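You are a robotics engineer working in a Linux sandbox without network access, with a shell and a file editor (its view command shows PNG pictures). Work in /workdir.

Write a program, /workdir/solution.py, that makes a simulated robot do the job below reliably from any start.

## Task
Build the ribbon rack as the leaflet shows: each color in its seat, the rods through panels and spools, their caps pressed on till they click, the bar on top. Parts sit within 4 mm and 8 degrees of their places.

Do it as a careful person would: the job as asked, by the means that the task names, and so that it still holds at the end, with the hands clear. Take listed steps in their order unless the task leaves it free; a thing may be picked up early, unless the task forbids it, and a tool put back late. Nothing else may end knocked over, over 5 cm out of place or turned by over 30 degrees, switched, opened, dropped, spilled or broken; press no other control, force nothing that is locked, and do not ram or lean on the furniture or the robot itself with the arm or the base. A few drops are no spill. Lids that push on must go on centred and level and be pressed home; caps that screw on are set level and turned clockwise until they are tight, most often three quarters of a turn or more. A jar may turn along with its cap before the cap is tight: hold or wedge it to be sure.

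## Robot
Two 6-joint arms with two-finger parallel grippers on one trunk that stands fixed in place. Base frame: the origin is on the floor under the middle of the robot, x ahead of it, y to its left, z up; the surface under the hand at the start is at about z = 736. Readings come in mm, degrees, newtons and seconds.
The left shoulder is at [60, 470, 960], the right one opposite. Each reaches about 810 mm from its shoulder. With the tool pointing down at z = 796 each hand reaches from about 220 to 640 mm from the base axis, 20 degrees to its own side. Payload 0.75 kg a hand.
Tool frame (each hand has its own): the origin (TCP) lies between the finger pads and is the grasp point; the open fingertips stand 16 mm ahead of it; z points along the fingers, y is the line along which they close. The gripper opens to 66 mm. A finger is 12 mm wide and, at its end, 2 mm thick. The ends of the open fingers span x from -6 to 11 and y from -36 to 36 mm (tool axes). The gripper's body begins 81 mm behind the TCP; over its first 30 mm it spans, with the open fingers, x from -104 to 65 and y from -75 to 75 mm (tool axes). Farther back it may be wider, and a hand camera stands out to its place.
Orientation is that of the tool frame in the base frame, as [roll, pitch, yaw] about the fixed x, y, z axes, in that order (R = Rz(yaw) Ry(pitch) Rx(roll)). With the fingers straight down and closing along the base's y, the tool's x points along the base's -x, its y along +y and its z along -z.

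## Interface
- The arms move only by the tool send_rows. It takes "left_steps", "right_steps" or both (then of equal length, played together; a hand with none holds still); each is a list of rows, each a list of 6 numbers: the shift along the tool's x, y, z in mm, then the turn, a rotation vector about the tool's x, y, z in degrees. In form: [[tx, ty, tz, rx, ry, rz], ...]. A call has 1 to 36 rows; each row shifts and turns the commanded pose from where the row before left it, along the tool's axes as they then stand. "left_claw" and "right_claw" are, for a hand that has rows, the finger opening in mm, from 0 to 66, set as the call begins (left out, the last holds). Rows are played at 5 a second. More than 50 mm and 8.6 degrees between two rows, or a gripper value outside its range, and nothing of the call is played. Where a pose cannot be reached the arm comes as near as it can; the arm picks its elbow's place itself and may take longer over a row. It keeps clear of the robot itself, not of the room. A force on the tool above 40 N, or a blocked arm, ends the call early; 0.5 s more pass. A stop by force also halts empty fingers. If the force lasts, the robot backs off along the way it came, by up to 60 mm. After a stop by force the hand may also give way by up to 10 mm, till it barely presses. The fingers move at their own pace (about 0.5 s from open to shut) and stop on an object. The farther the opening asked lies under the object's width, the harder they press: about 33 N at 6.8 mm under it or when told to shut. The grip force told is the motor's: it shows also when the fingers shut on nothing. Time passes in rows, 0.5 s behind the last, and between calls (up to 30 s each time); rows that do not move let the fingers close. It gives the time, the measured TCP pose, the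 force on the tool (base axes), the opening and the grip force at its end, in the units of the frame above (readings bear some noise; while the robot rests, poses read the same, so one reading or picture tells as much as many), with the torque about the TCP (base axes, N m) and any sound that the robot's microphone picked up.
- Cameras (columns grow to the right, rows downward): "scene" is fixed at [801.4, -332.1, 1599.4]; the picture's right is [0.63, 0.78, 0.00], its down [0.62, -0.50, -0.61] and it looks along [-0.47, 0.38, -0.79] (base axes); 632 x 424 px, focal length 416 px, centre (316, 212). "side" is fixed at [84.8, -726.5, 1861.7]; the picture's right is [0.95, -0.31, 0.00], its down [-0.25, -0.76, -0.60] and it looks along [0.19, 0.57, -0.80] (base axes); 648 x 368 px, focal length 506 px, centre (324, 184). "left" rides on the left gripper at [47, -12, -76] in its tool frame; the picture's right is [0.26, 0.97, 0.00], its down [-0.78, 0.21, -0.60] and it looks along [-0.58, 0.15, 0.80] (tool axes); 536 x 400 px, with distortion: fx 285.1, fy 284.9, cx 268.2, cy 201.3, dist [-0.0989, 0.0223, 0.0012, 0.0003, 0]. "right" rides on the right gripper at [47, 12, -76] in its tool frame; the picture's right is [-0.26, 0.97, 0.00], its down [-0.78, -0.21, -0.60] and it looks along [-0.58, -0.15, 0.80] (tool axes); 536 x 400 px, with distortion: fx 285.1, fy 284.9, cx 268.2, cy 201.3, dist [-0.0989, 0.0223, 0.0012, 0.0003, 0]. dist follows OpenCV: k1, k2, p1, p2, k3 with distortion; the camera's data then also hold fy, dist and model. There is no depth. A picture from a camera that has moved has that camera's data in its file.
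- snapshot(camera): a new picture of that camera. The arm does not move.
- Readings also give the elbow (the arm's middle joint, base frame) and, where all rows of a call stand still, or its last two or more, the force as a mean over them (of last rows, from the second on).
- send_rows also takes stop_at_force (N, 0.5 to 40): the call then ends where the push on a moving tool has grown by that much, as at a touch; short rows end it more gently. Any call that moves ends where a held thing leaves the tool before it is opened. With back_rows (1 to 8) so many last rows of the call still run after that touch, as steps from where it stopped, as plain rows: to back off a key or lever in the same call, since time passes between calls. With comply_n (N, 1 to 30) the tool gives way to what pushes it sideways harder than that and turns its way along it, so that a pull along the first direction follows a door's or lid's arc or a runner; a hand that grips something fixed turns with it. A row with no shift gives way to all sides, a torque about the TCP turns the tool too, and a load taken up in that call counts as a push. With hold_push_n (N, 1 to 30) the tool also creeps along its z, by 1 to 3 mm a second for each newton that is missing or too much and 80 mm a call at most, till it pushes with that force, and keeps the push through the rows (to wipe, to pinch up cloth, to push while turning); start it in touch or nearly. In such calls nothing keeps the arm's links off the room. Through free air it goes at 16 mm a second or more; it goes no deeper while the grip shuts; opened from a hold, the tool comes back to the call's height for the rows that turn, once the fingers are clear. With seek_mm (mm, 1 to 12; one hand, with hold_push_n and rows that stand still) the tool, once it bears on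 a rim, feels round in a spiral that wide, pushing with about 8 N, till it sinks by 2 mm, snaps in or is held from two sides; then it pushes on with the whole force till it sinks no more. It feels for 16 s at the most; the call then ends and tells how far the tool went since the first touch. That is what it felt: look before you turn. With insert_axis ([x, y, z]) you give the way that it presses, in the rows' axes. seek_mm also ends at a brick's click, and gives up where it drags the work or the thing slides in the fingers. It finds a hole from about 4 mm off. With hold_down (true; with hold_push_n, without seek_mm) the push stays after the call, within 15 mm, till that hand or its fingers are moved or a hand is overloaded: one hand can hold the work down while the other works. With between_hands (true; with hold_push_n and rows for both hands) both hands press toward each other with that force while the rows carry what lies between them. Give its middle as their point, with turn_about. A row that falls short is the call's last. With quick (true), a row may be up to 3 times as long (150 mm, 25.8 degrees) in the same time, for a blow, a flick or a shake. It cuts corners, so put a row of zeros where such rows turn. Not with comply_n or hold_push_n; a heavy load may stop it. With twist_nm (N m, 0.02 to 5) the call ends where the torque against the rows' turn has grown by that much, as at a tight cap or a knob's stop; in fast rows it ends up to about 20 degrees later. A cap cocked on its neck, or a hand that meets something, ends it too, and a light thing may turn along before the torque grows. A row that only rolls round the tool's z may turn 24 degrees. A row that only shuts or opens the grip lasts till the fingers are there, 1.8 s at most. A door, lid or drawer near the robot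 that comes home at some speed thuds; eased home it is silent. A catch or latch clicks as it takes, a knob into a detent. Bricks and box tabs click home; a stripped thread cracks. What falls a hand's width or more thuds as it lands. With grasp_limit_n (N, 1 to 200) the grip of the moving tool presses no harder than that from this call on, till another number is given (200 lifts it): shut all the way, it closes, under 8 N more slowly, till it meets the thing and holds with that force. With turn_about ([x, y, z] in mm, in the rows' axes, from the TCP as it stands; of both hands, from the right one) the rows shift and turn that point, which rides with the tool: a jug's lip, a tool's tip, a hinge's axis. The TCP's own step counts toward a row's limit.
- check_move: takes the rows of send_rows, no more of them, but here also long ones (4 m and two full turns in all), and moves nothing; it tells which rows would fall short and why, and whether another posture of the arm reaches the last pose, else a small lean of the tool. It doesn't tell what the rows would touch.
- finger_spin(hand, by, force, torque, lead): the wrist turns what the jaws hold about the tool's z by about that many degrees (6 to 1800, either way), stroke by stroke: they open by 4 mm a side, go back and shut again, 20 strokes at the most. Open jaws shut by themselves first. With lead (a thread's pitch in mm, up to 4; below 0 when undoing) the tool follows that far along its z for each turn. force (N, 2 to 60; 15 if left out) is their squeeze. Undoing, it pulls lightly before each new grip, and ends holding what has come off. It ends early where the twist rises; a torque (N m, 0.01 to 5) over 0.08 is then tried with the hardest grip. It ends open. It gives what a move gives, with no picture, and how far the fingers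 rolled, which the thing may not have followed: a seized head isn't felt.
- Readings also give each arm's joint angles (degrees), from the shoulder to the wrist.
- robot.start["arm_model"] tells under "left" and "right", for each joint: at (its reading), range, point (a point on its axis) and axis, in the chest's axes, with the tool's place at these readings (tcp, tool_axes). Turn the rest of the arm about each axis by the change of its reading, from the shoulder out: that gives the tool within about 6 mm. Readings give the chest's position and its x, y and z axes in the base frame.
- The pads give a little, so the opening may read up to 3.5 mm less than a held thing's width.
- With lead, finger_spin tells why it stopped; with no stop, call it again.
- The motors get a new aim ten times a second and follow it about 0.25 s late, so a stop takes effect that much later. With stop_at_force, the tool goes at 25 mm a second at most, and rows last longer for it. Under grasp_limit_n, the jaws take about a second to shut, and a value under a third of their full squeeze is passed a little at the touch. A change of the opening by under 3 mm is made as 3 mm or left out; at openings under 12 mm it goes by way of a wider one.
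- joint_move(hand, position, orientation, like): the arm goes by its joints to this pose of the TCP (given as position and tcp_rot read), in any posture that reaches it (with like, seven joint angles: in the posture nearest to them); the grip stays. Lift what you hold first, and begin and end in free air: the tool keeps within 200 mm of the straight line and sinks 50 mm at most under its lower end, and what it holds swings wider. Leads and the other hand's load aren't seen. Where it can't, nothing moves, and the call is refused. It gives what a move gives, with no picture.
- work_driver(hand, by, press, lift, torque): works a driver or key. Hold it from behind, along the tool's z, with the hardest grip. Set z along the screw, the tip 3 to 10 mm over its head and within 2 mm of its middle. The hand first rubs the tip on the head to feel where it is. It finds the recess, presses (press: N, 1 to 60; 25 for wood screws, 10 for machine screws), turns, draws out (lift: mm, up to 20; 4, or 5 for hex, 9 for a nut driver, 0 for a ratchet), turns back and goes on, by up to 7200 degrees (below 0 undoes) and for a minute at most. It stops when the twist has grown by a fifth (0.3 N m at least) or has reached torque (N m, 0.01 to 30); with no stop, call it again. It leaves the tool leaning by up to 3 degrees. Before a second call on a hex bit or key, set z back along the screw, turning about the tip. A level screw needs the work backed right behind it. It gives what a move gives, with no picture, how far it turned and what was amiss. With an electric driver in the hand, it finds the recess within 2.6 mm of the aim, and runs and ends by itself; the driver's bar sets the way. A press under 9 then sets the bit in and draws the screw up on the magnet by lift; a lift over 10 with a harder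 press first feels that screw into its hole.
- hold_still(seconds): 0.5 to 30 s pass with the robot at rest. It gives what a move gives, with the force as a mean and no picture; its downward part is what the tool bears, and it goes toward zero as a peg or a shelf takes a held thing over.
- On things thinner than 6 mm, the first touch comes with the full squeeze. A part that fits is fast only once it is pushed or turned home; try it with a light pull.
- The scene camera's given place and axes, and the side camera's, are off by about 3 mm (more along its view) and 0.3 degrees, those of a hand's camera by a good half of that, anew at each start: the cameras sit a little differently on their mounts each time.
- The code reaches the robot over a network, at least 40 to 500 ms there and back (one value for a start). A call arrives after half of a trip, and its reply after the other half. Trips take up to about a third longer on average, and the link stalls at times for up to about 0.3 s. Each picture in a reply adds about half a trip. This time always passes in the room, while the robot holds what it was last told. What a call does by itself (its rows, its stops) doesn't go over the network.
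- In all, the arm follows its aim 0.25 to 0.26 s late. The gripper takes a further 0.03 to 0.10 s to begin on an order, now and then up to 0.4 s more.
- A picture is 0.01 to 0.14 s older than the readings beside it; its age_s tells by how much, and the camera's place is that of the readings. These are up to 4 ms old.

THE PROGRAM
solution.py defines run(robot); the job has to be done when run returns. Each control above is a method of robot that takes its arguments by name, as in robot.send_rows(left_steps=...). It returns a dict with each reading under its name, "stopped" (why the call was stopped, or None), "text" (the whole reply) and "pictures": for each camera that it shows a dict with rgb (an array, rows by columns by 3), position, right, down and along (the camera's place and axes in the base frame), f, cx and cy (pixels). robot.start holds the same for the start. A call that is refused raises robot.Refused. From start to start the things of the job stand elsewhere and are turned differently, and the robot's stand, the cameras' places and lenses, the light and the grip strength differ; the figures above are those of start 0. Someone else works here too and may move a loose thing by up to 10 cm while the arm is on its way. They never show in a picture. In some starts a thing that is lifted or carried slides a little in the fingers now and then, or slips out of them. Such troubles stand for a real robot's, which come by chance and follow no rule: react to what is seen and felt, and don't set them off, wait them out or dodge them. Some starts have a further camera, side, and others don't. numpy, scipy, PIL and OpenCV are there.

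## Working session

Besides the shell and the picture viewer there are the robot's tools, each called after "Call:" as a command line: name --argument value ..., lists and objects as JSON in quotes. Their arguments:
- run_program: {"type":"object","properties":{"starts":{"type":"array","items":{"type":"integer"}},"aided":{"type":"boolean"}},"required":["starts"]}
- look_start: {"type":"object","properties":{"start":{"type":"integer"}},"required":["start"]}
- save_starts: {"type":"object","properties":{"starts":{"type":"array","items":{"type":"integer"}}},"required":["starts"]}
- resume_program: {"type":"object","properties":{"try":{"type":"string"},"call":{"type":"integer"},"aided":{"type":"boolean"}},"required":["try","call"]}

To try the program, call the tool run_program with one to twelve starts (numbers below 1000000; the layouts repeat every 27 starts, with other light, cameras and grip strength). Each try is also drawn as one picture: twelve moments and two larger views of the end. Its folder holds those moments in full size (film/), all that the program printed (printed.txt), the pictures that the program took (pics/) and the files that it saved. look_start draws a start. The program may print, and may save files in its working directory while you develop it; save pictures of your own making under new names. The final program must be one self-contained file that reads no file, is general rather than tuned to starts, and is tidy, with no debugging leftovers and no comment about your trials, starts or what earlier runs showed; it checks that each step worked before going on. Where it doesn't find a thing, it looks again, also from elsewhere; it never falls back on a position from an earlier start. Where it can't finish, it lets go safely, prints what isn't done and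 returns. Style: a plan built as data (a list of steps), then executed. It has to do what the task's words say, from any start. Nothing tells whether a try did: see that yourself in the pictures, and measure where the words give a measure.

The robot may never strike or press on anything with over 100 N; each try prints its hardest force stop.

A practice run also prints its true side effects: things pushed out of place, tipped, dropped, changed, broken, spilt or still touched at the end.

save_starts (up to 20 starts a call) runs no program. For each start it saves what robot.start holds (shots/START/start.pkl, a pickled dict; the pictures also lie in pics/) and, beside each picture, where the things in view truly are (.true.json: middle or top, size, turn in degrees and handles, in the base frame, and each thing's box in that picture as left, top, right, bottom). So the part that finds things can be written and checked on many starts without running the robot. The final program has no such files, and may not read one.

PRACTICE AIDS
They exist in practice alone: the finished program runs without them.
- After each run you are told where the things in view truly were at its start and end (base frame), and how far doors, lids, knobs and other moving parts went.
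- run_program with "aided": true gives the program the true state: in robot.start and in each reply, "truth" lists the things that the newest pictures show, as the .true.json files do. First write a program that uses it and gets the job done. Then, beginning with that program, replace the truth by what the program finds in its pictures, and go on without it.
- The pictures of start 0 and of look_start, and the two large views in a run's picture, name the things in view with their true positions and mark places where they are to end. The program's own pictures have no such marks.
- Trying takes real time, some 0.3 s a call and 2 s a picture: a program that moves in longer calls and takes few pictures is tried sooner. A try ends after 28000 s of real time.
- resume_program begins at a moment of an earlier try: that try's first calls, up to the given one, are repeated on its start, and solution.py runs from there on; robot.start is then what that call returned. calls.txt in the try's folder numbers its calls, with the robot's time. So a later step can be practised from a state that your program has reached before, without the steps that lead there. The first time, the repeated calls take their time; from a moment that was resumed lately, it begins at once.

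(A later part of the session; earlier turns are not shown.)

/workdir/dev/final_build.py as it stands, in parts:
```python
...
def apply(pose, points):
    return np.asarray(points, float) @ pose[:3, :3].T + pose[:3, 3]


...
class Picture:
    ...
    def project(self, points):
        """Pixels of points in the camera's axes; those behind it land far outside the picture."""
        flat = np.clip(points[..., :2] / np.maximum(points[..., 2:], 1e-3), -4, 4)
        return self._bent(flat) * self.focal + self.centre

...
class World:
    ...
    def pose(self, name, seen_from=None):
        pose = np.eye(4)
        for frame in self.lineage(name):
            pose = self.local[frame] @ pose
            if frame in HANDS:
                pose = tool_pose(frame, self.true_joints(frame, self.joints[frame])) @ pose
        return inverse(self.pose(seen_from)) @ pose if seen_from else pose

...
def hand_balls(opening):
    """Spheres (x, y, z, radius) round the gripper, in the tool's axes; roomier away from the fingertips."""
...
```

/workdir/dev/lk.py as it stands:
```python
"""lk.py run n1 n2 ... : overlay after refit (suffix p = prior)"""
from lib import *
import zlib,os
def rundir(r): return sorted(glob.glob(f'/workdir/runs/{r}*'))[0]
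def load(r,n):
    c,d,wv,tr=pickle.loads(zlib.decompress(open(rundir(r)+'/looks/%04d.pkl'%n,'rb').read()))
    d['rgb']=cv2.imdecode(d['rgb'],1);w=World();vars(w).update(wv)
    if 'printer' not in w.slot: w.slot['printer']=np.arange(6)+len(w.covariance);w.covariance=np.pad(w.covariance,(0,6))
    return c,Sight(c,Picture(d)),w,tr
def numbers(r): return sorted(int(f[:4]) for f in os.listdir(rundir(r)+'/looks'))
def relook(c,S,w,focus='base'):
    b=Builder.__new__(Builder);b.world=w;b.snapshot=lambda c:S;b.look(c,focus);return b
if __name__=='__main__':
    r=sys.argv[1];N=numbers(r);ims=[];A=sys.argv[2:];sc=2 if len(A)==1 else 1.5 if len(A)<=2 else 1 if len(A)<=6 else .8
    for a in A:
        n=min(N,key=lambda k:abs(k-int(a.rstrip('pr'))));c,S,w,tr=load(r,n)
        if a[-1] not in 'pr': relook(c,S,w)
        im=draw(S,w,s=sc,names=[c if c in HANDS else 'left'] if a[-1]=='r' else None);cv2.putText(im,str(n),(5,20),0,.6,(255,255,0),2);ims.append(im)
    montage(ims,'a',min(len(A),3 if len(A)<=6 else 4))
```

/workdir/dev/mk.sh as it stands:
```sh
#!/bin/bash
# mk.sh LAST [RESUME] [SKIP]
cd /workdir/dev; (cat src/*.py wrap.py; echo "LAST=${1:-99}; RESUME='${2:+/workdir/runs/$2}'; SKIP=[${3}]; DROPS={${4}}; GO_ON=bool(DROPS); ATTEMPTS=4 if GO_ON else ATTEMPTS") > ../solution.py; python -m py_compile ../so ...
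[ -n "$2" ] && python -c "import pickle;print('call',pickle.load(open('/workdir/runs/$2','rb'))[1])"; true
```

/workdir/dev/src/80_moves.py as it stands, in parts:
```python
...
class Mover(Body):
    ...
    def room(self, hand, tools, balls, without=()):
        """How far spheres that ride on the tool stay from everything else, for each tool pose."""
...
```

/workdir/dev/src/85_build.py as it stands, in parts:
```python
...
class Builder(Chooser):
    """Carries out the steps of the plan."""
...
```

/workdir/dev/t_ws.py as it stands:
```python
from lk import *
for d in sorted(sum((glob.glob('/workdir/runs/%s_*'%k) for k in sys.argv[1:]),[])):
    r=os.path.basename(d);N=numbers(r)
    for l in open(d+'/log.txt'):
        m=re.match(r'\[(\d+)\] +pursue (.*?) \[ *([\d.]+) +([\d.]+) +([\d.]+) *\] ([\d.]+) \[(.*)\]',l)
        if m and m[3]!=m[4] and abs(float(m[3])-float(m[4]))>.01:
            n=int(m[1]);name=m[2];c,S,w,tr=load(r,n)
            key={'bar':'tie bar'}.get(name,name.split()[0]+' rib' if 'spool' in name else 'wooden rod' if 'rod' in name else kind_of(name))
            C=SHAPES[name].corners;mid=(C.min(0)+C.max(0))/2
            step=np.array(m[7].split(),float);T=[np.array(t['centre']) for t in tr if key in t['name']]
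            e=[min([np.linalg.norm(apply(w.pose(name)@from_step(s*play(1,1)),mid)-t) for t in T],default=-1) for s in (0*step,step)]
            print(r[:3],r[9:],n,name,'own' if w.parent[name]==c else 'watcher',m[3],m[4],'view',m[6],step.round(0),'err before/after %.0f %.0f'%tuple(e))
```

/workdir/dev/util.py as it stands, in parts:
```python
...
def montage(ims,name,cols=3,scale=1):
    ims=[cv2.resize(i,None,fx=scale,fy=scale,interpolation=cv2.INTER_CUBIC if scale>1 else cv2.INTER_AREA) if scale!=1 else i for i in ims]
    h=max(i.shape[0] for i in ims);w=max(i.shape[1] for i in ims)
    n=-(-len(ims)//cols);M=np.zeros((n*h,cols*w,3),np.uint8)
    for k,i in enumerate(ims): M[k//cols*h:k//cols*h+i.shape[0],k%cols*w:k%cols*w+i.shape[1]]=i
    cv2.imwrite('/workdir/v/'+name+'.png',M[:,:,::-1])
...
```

View /workdir/v/a.png

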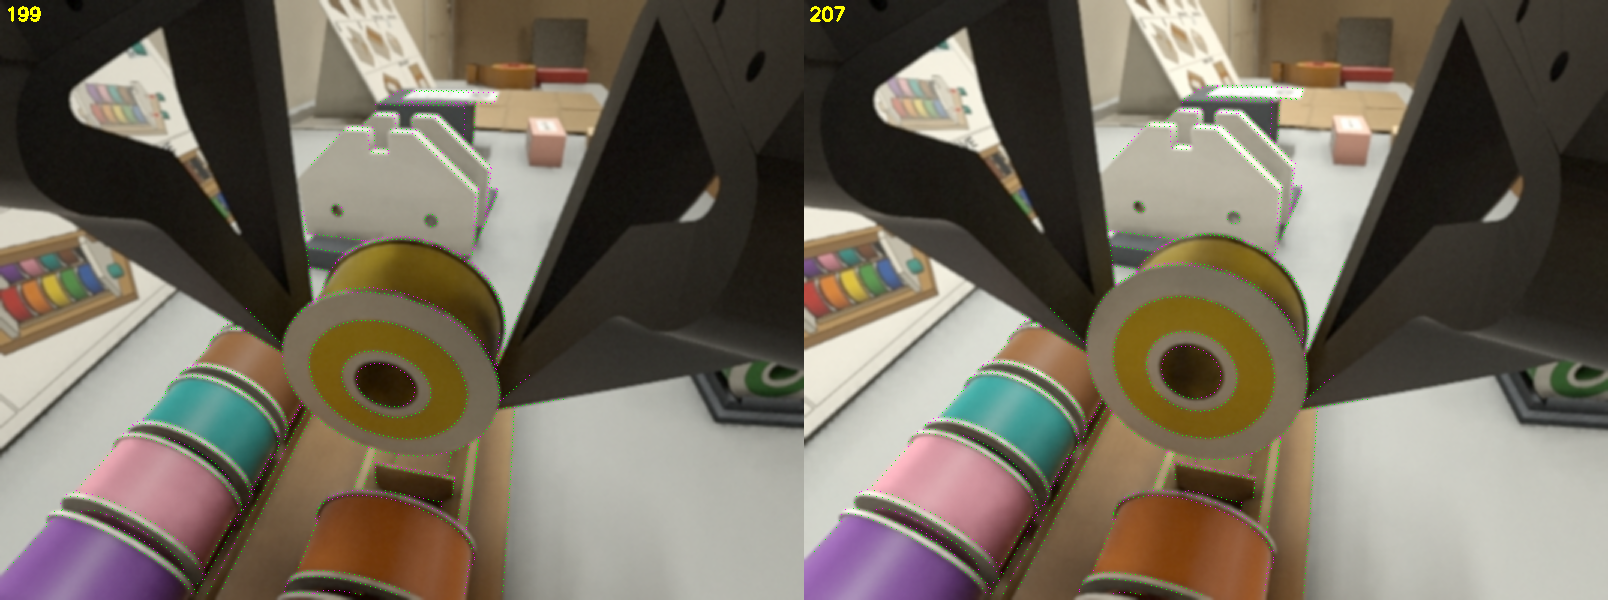

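```bash
cd /workdir/dev; ./mk.sh 99 047_start73/ck17.pkl; ls ../shots/28 ../shots/28/pics; python - <<'E'
import cv2,glob,json,numpy as np
f=sorted(glob.glob('/workdir/shots/28/pics/*scene.png'))[0]
cv2.imwrite('/workdir/v/a.png',cv2.resize(cv2.imread(f)[:,150:],None,fx=2.2,fy=2.2,interpolation=cv2.INTER_CUBIC))
T=json.load(open(f.replace('.png','.true.json')))
T=T if isinstance(T,list) else T.get('things',T)
print([(t['name'][:14],t['centre'][:2],t['yaw']) for t in T])
E
```

```text
call 492
../shots/28:
pics
start.pkl

../shots/28/pics:
000_left.json
000_left.png
000_left.true.json
000_right.json
000_right.png
000_right.true.json
000_scene.json
000_scene.png
000_scene.true.json
000_side.json
000_side.png
000_side.true.json
[('oak rack base', [472.0, 460.0], -80.0), ('red ribbon spo', [297.0, 530.0], -161.0), ('orange ribbon ', [401.0, 190.0], 177.0), ('yellow ribbon ', [262.0, 628.0], -161.0), ('green ribbon s', [407.0, 293.0], 177.0), ('blue ribbon sp', [394.0, 86.0], 177.0), ('purple ribbon ', [314.0, 481.0], -161.0), ('pink ribbon sp', [397.0, 138.0], 177.0), ('teal ribbon sp', [245.0, 677.0], -161.0), ('brown ribbon s', [404.0, 242.0], 177.0), ('black ribbon s', [279.0, 579.0], -161.0), ('white end pane', [544.0, 291.0], -58.0), ('white end pane', [570.0, 248.0], -58.0), ('wooden rod', [398.0, 748.0], -158.0), ('wooden rod', [446.0, 768.0], -158.0), ('oak tie bar', [592.0, 542.0], -95.0)]
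```

Call:
resume_program --try "047_start73" --call 492 --aided true

```text
start 73: the program ran to its end; ended at 1356 s after 229 calls; force stops 0; side effects: none; picture: runs/048_start73/film.png
truly, at the start (base frame, mm): oak rack base middle [520.0, 26.0, 760.0], turned -83.0 degrees; red ribbon spool middle [322.0, 68.0, 773.0], turned 171.0 degrees; orange ribbon spool middle [367.0, -206.0, 773.0], turned -168.0 degrees; yellow ribbon spool middle [338.0, 171.0, 773.0], turned 171.0 degrees; green ribbon spool middle [345.0, -104.0, 773.0], turned -168.0 degrees; blue ribbon spool middle [389.0, -307.0, 773.0], turned -168.0 degrees; purple ribbon spool middle [314.0, 17.0, 773.0], turned 171.0 degrees; pink ribbon spool middle [378.0, -256.0, 773.0], turned -168.0 degrees; teal ribbon spool middle [346.0, 222.0, 773.0], turned 171.0 degrees; brown ribbon spool middle [356.0, -155.0, 773.0], turned -168.0 degrees; black ribbon spool middle [330.0, 120.0, 773.0], turned 171.0 degrees; white end panel middle [574.0, -175.0, 796.0], turned -88.0 degrees; white end panel middle [576.0, -225.0, 796.0], turned -88.0 degrees; wooden rod middle [478.0, 267.0, 764.0], turned -170.0 degrees; wooden rod middle [529.0, 277.0, 764.0], turned -170.0 degrees; oak tie bar middle [438.0, -200.0, 753.0], turned 95.0 degrees
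truly, at the end (base frame, mm): oak rack base middle [500.0, 11.0, 760.0], turned -86.0 degrees; red ribbon spool middle [461.0, 60.0, 785.0], turned -176.0 degrees; orange ribbon spool middle [462.0, 34.0, 785.0], turned 4.0 degrees; yellow ribbon spool middle [464.0, 8.0, 785.0], turned 4.0 degrees; green ribbon spool middle [467.0, -18.0, 785.0], turned 4.0 degrees; blue ribbon spool middle [468.0, -44.0, 785.0], turned 4.0 degrees; purple ribbon spool middle [532.0, 65.0, 785.0], turned -176.0 degrees; pink ribbon spool middle [535.0, 39.0, 785.0], turned 4.0 degrees; teal ribbon spool middle [536.0, 13.0, 785.0], turned 4.0 degrees; brown ribbon spool middle [539.0, -13.0, 785.0], turned 4.0 degrees; black ribbon spool middle [541.0, -39.0, 785.0], turned 4.0 degrees; white end panel middle [494.0, 86.0, 796.0], turned 94.0 degrees; white end panel middle [506.0, -65.0, 796.0], turned -86.0 degrees; oak tie bar middle [500.0, 11.0, 833.0], turned 95.0 degrees; teal rod cap middle [472.0, -83.0, 784.0], turned 5.0 degrees; teal rod cap middle [542.0, -78.0, 784.0], turned 5.0 degrees
Trouble with the bar: the bar has slid in the fingers
Trouble with the bar: the bar is not where it was
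Trouble with the bar: the bar has slid in the fingers
Trouble with the bar: the bar has slid in the fingers
Trouble with the bar: the bar has slid in the fingers
```

View /workdir/v/a.png

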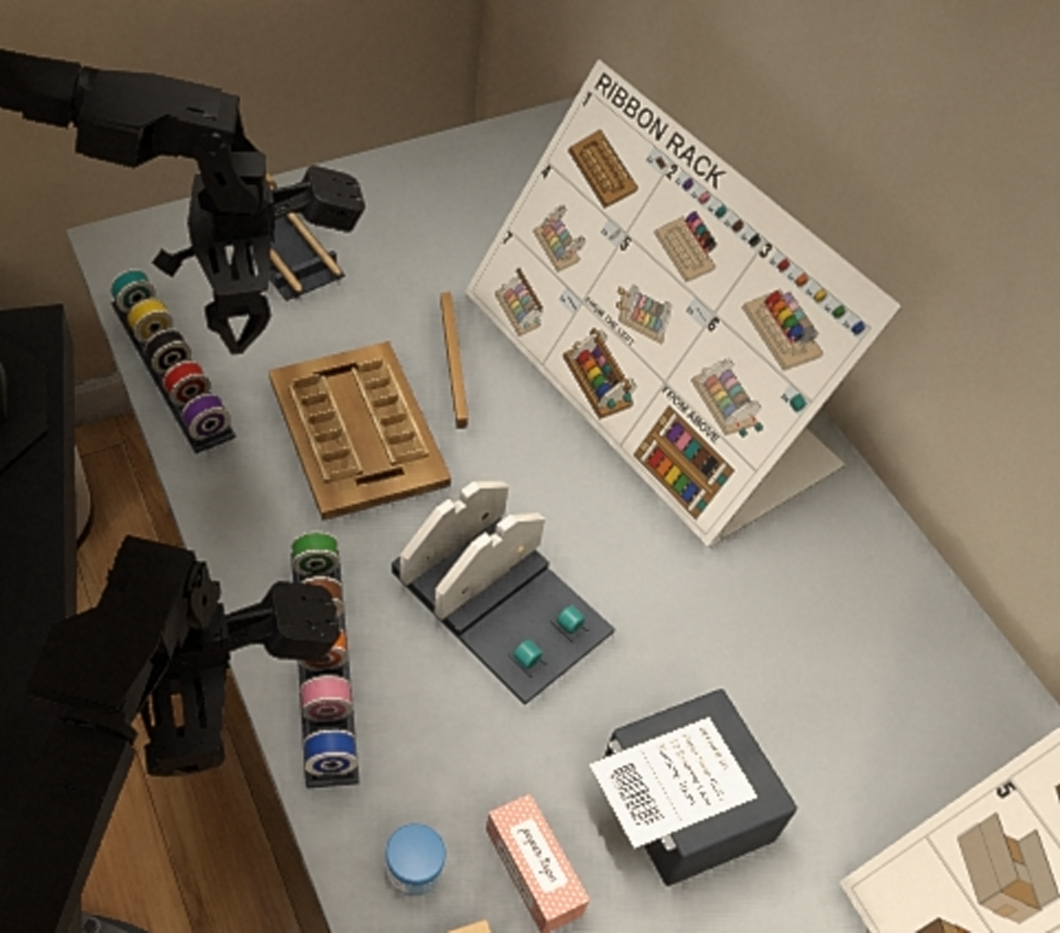

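```bash
cd /workdir/runs/048_start73 && grep -E "STEP|TROUBLE|search|rummage|hold |meeting|choice|seated|stage|END|in hand|watch|grasp" log.txt | sed -e 's/  */ /g' | cut -c1-130 | head -70; cd ../../dev; export OMP_NUM_THREADS=1 OPENBLAS_NUM_THREADS=1; python t_ws.py 048
```

```text
[492] STEP 17 set_in ['bar'] real 1279 t 939.10
[492] choice 4.10 right base [ 0. 0. 79.6] lean 40.00
[499] grasp bar 11.00 32.90
[501] in hand [-0.1 -0.3 -0.73 0.08 -0.11 -0.23]
[502] watch [ 75 35 160] 0.23
[514] stage 8 [-1.64 0.48 10.88] [ 0.32 1.07 -0.75]
[517] stage -0.50 [-3.39 1.18 9.81] [ 0.58 1.83 -0.29]
[521] stage 8 [-1.37 0.09 7.86] [-0.14 2.23 -0.41]
[524] stage -0.50 [-1.5 1.05 5.68] [ 0.35 3.11 -0.76]
[531] stage -0.50 [-4.46 -0.37 5.39] [ 0.25 2.69 -0.43]
[538] stage -0.50 [-3.95 -0.58 5.13] [ 0.03 2.49 -0.13]
[546] TROUBLE the bar has slid in the fingers
[552] choice 1.46 left base [ 0. 0. 79.6] lean 24.00
[555] TROUBLE the bar is not where it was
[567] search bar 1 [0.7 0.15 0.11 0.1 0.09 0.06] scene camera
[567] rummage bar 0.41 140 [497.25 7.8 831.06] [-0.09 -0.07 0.99]
[567] choice 1.17 left base [ 0. 0. 79.6] lean 32.00
[574] grasp bar 11.20 32.80
[576] in hand [ 0.04 -1.24 0.81 0.11 4.3 -2.11]
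[577] watch [ 75 35 190] 0.51
[581] TROUBLE the bar has slid in the fingers
[584] choice 0.83 left base [ 0. 0. 79.6] lean 44.56
[585] watch [ 60 35 160] 0.33
[596] stage 8 [ 3.22 1.47 13.42] [-0.31 -4.92 0.53]
[608] stage 8 [ 0.68 -1.02 9.51] [ 0.19 -1.17 0.02]
[612] TROUBLE the bar has slid in the fingers
[615] choice 0.57 left base [ 0. 0. 79.6] lean 37.35
[616] watch [ 75 35 190] 0.51
[629] stage 8 [ 3.85 1.92 22.97] [ 0.85 -0.51 -0.69]
[639] stage 8 [ 5.14 0.63 22.35] [ 0.89 -1.03 0.04]
[647] stage 8 [ 4.31 0.8 22.03] [ 0.86 -1.06 0.12]
[655] stage 8 [ 0.27 1.58 18.96] [ 0.65 0.25 -0.82]
[664] stage 8 [ 1.8 0.14 21.2 ] [ 0.45 -1.06 -0.04]
[676] TROUBLE the bar has slid in the fingers
[679] choice 10.40 left table [ 300. -120. 0.] lean 47.44
[687] stage -2 [ 0.39 -2.24 2.45] [ 0.47 0.6 -0.48]
[691] seated bar [ 0. -0.07 -0.07] 0.24 (0.99 0.52) (0.98 0.98)
[691] choice 1.34 left base [ 0. 0. 79.6] lean 24.00
[698] grasp bar 10.80 32.90
[700] in hand [ 0.09 -0.03 1.27 3.79 1.5 0.4 ]
[701] watch [ 90 45 130] 0.51
[712] stage 8 [-0.58 -0.35 7.44] [-0.09 -0.04 -0.29]
[715] stage -0.50 [-0.43 -0.01 0.35] [-0.33 0.09 -0.15]
[719] seated bar [0.16 0.07 0.35] 0.63 (0.83 0.69) (0.55 1.00)
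[721] END real 2443
048 73 579 bar watcher 0.29 0.71 view 0.65 [-3.  1.  2. -0.  8.  0.] err before/after 7 6
048 73 595 bar watcher 0.41 0.66 view 0.74 [ 1.  0. -0.  0. -5.  0.] err before/after 5 6
048 73 610 bar watcher 0.32 0.7 view 0.62 [-5.  0.  7.  0. -1.  0.] err before/after 8 2
048 73 674 bar watcher 0.24 0.64 view 0.60 [-2.  0.  0. -0.  5. -0.] err before/after 1 2
```

```bash
cd /workdir/runs/048_start73 && awk -F'[][]' '$2>=509 && $2<=524 || $2>=539 && $2<=546' log.txt | grep -E "mv r|align|REPLY" | sed -e 's/  */ /g' | cut -c1-170; cd ../../dev; export OMP_NUM_THREADS=1 OPENBLAS_NUM_THREADS=1; python - <<'E'
from lk import *
r='048';ims=[]
for n in (513,516,523,544):
    c,S,w,tr=load(r,n);b=Builder.__new__(Builder);b.world=w
    print(n,c,w.pose('right','bar')[:3,3],apply(w.pose('bar'),9*Z).round(1),[(t['centre'],t.get('tilt')) for t in tr if 'bar' in t['name'] or 'base' in t['name'] or 'panel' in t['name']],b.room('right',w.pose('right')[None],hand_balls(9),('bar','left')))
    ims.append(cv2.resize(S.picture.rgb[180:330,150:400].clip(0,255).astype(np.uint8),None,fx=3,fy=3,interpolation=cv2.INTER_CUBIC))
montage(ims,'a',2)
E
```

```text
[509] mv r [524.9 -7.7 869. ] dq [-0.03 -0.16 1.2 0.62 -0.47 -0.85] short [-0. 0.36 -0.89 -0.28 0.53 0.45] F [-1.2, -1.2, 2.2] w 11.00
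[509] align [0.07 0.7 0.77] [ 0.07 -0.66 -0.58]
[510] mv r [527.1 -8.6 869. ] dq [-0. 0.37 -0.91 -0.28 0.55 0.46] short [ 0.12 -0.18 0.29 0.22 -0.08 -0.04] F [1.6, -0.1, 2.1] w 11.00
[510] align [1.32 1.58 0.94] [ 1.32 1.49 -0.74]
[511] mv r [525.5 -7.9 869.8] dq [ 0.12 -0.17 0.28 0.21 -0.07 -0.04] short [ 0.02 0.1 -0.15 0.02 0.01 0.06] F [0.8, -0.8, 3.0] w 11.00
[511] align [0.41 0.16 0.17] [ 0.41 -0.13 0.11]
[512] mv r [525.8 -6.4 857.8] dq [ 0.02 1.01 0.85 0.6 -1.48 -1.28] short [ 0.02 0.05 0.2 -0.41 -0.04 0.22] F [-2.3, -1.4, 3.8] w 11.00
[515] mv r [526.2 -3.5 856.4] dq [ 0.02 1.75 -1.83 -0.94 1.05 0.12] short [-0.03 0.4 0.57 -0.75 -0.13 0.12] F [-10.7, -8.4, 5.6] w 11.00
[518] mv r [524.6 -5.7 864.8] dq [ 0.12 0.23 -2.96 -2.44 3.23 2.81] short [-0.06 0.01 -0.18 -0.23 0.13 0.21] F [-11.9, -8.9, 0.4] w 11.00
[519] mv r [524.5 -5.7 854.9] dq [-0.06 0.14 1.44 0.2 -1.26 -0.94] short [-0.04 -0.25 0.22 -0.39 0.11 -0.04] F [3.0, 3.3, 2.5] w 11.00
[522] mv r [525. -5.1 852.8] dq [ 0.44 1.2 -1.92 -2.51 1.18 1.36] short [ 0.1 0.32 -0.04 -0.82 0.23 0.46] F [-10.6, -9.2, 2.1] w 11.00
[539] mv r [518.3 -11.8 854.8] dq [ 0.31 2.73 -5.23 -2.98 7.45 4.35] short [ 0.37 -0.19 1.99 -0.57 0.29 0.25] F [5.0, 2.1, 4.3] w 11.00
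[540] mv r [520.3 -3.9 853.2] dq [ 0.23 -1.71 4.77 -0.03 -4.97 -2.76] short [-0.3 -1.05 2.88 -0.04 -1.73 -0.76] F [6.7, 5.2, -1.3] w 11.00
[541] mv r [519.7 -2.6 856.6] dq [-0.39 -0.62 2. -0.06 -1.31 -0.62] short [-0.41 1.23 -1.27 -0.68 0.5 0.38] F [-0.3, 0.3, -0.1] w 11.00
[542] mv r [519.4 -7.7 855.2] dq [ 0.08 2.33 -3.18 -1.17 4.05 2.88] short [ 0.35 1.16 -0.79 -0.64 1.58 0.88] F [7.0, 3.7, 6.2] w 11.00
[543] mv r [519. -6.7 852.7] dq [ 0.11 1.16 -0.79 -0.49 0.54 0.05] short [ 0.05 1.47 -1.94 -0.7 1.45 0.75] F [7.0, 4.4, 7.2] w 11.00
[546] mv r [505.2 -20.4 861.3] dq [-0. 0.08 -1.94 -0.54 7.47 4.09] short [ 0.19 1.14 -1.68 0.04 0.93 0.69] F [-1.7, -1.8, -5.4] w 11.20
513 left [-28.5    1.02  23.32] [524.   22.2 843.7] [([522.0, 24.0, 760.0], 0), ([514.0, 99.0, 796.0], 1), ([530.0, -52.0, 796.0], 0), ([521.0, 24.0, 844.0], 2)] [17.33]
516 left [-27.86   1.03  23.64] [524.5  24.6 842.3] [([522.0, 24.0, 760.0], 0), ([514.0, 100.0, 796.0], 2), ([530.0, -51.0, 796.0], 1), ([521.0, 26.0, 843.0], 3)] [16.15]
523 left [-27.21   1.53  24.38] [523.9  22.4 837.9] [([522.0, 24.0, 760.0], 0), ([514.0, 99.0, 796.0], 0), ([530.0, -50.0, 796.0], 1), ([520.0, 24.0, 840.0], 5)] [14.46]
544 left [-25.62   2.69  25.59] [518.9  19.  836.1] [([518.0, 21.0, 760.0], 0), ([512.0, 96.0, 796.0], 0), ([524.0, -53.0, 796.0], 0), ([513.0, 21.0, 840.0], 6)] [18.96]
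```

View /workdir/v/a.png

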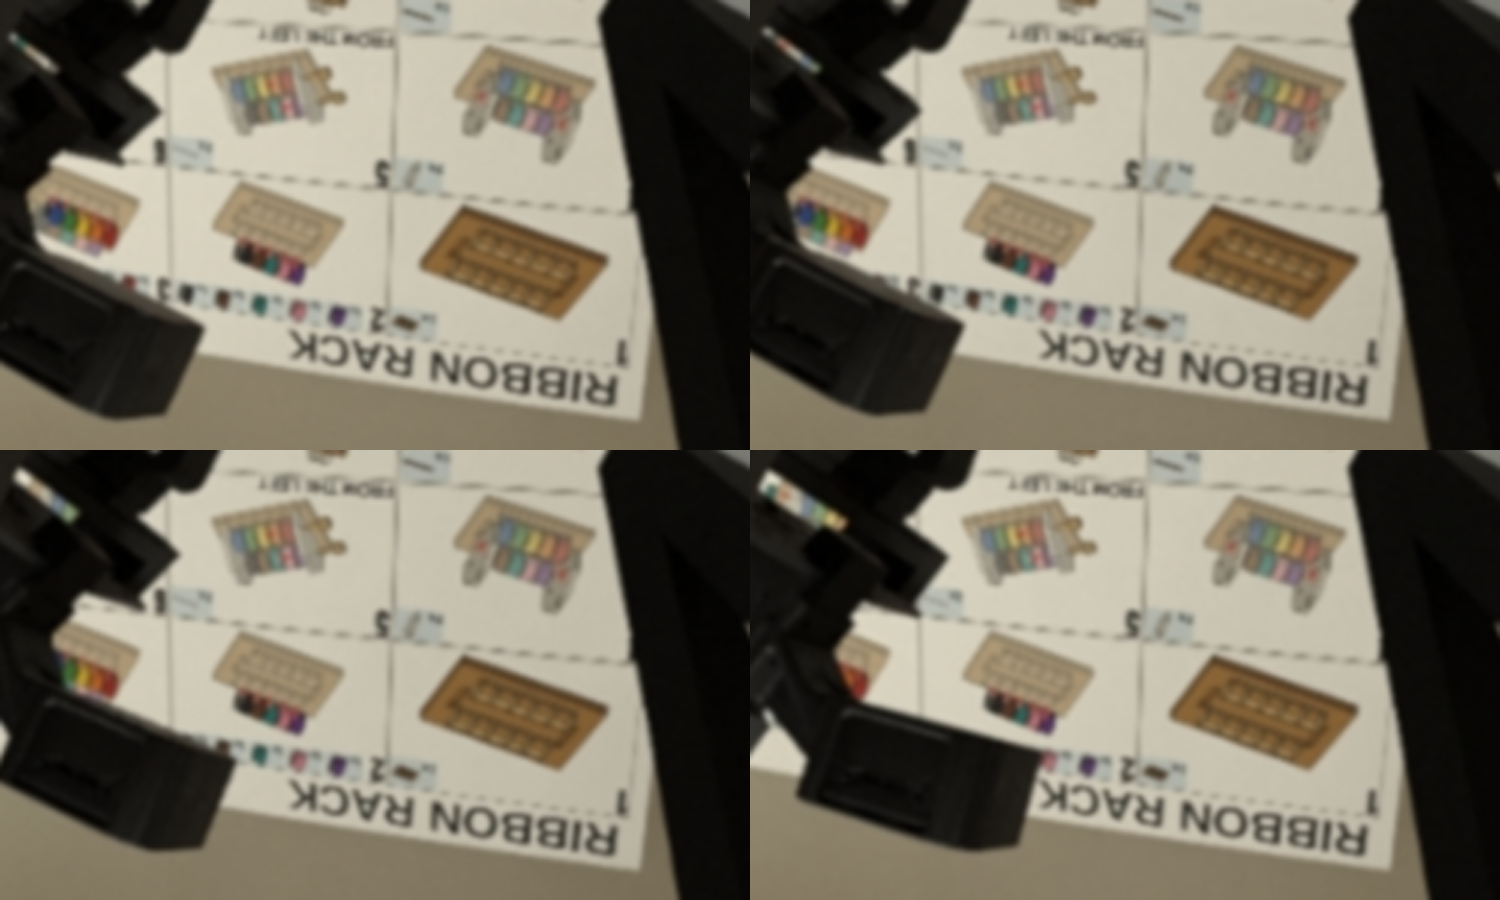

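```bash
cd /workdir/dev; export OMP_NUM_THREADS=1 OPENBLAS_NUM_THREADS=1; python - <<'E'
from lk import *
r='048';ims=[]
for n in (516,523,544,628):
    c,S,w,tr=load(r,n)
    p=S.picture.project(w.pose('bar',S.frame)[:3,3])
    im=cv2.getRectSubPix(S.picture.rgb.clip(0,255).astype(np.uint8),(250,110),tuple(map(float,p)))[::-1,::-1]
    ims.append(cv2.resize(im,None,fx=3,fy=3,interpolation=cv2.INTER_CUBIC))
montage(ims,'a',2)
E
```

```text
(no output)
```

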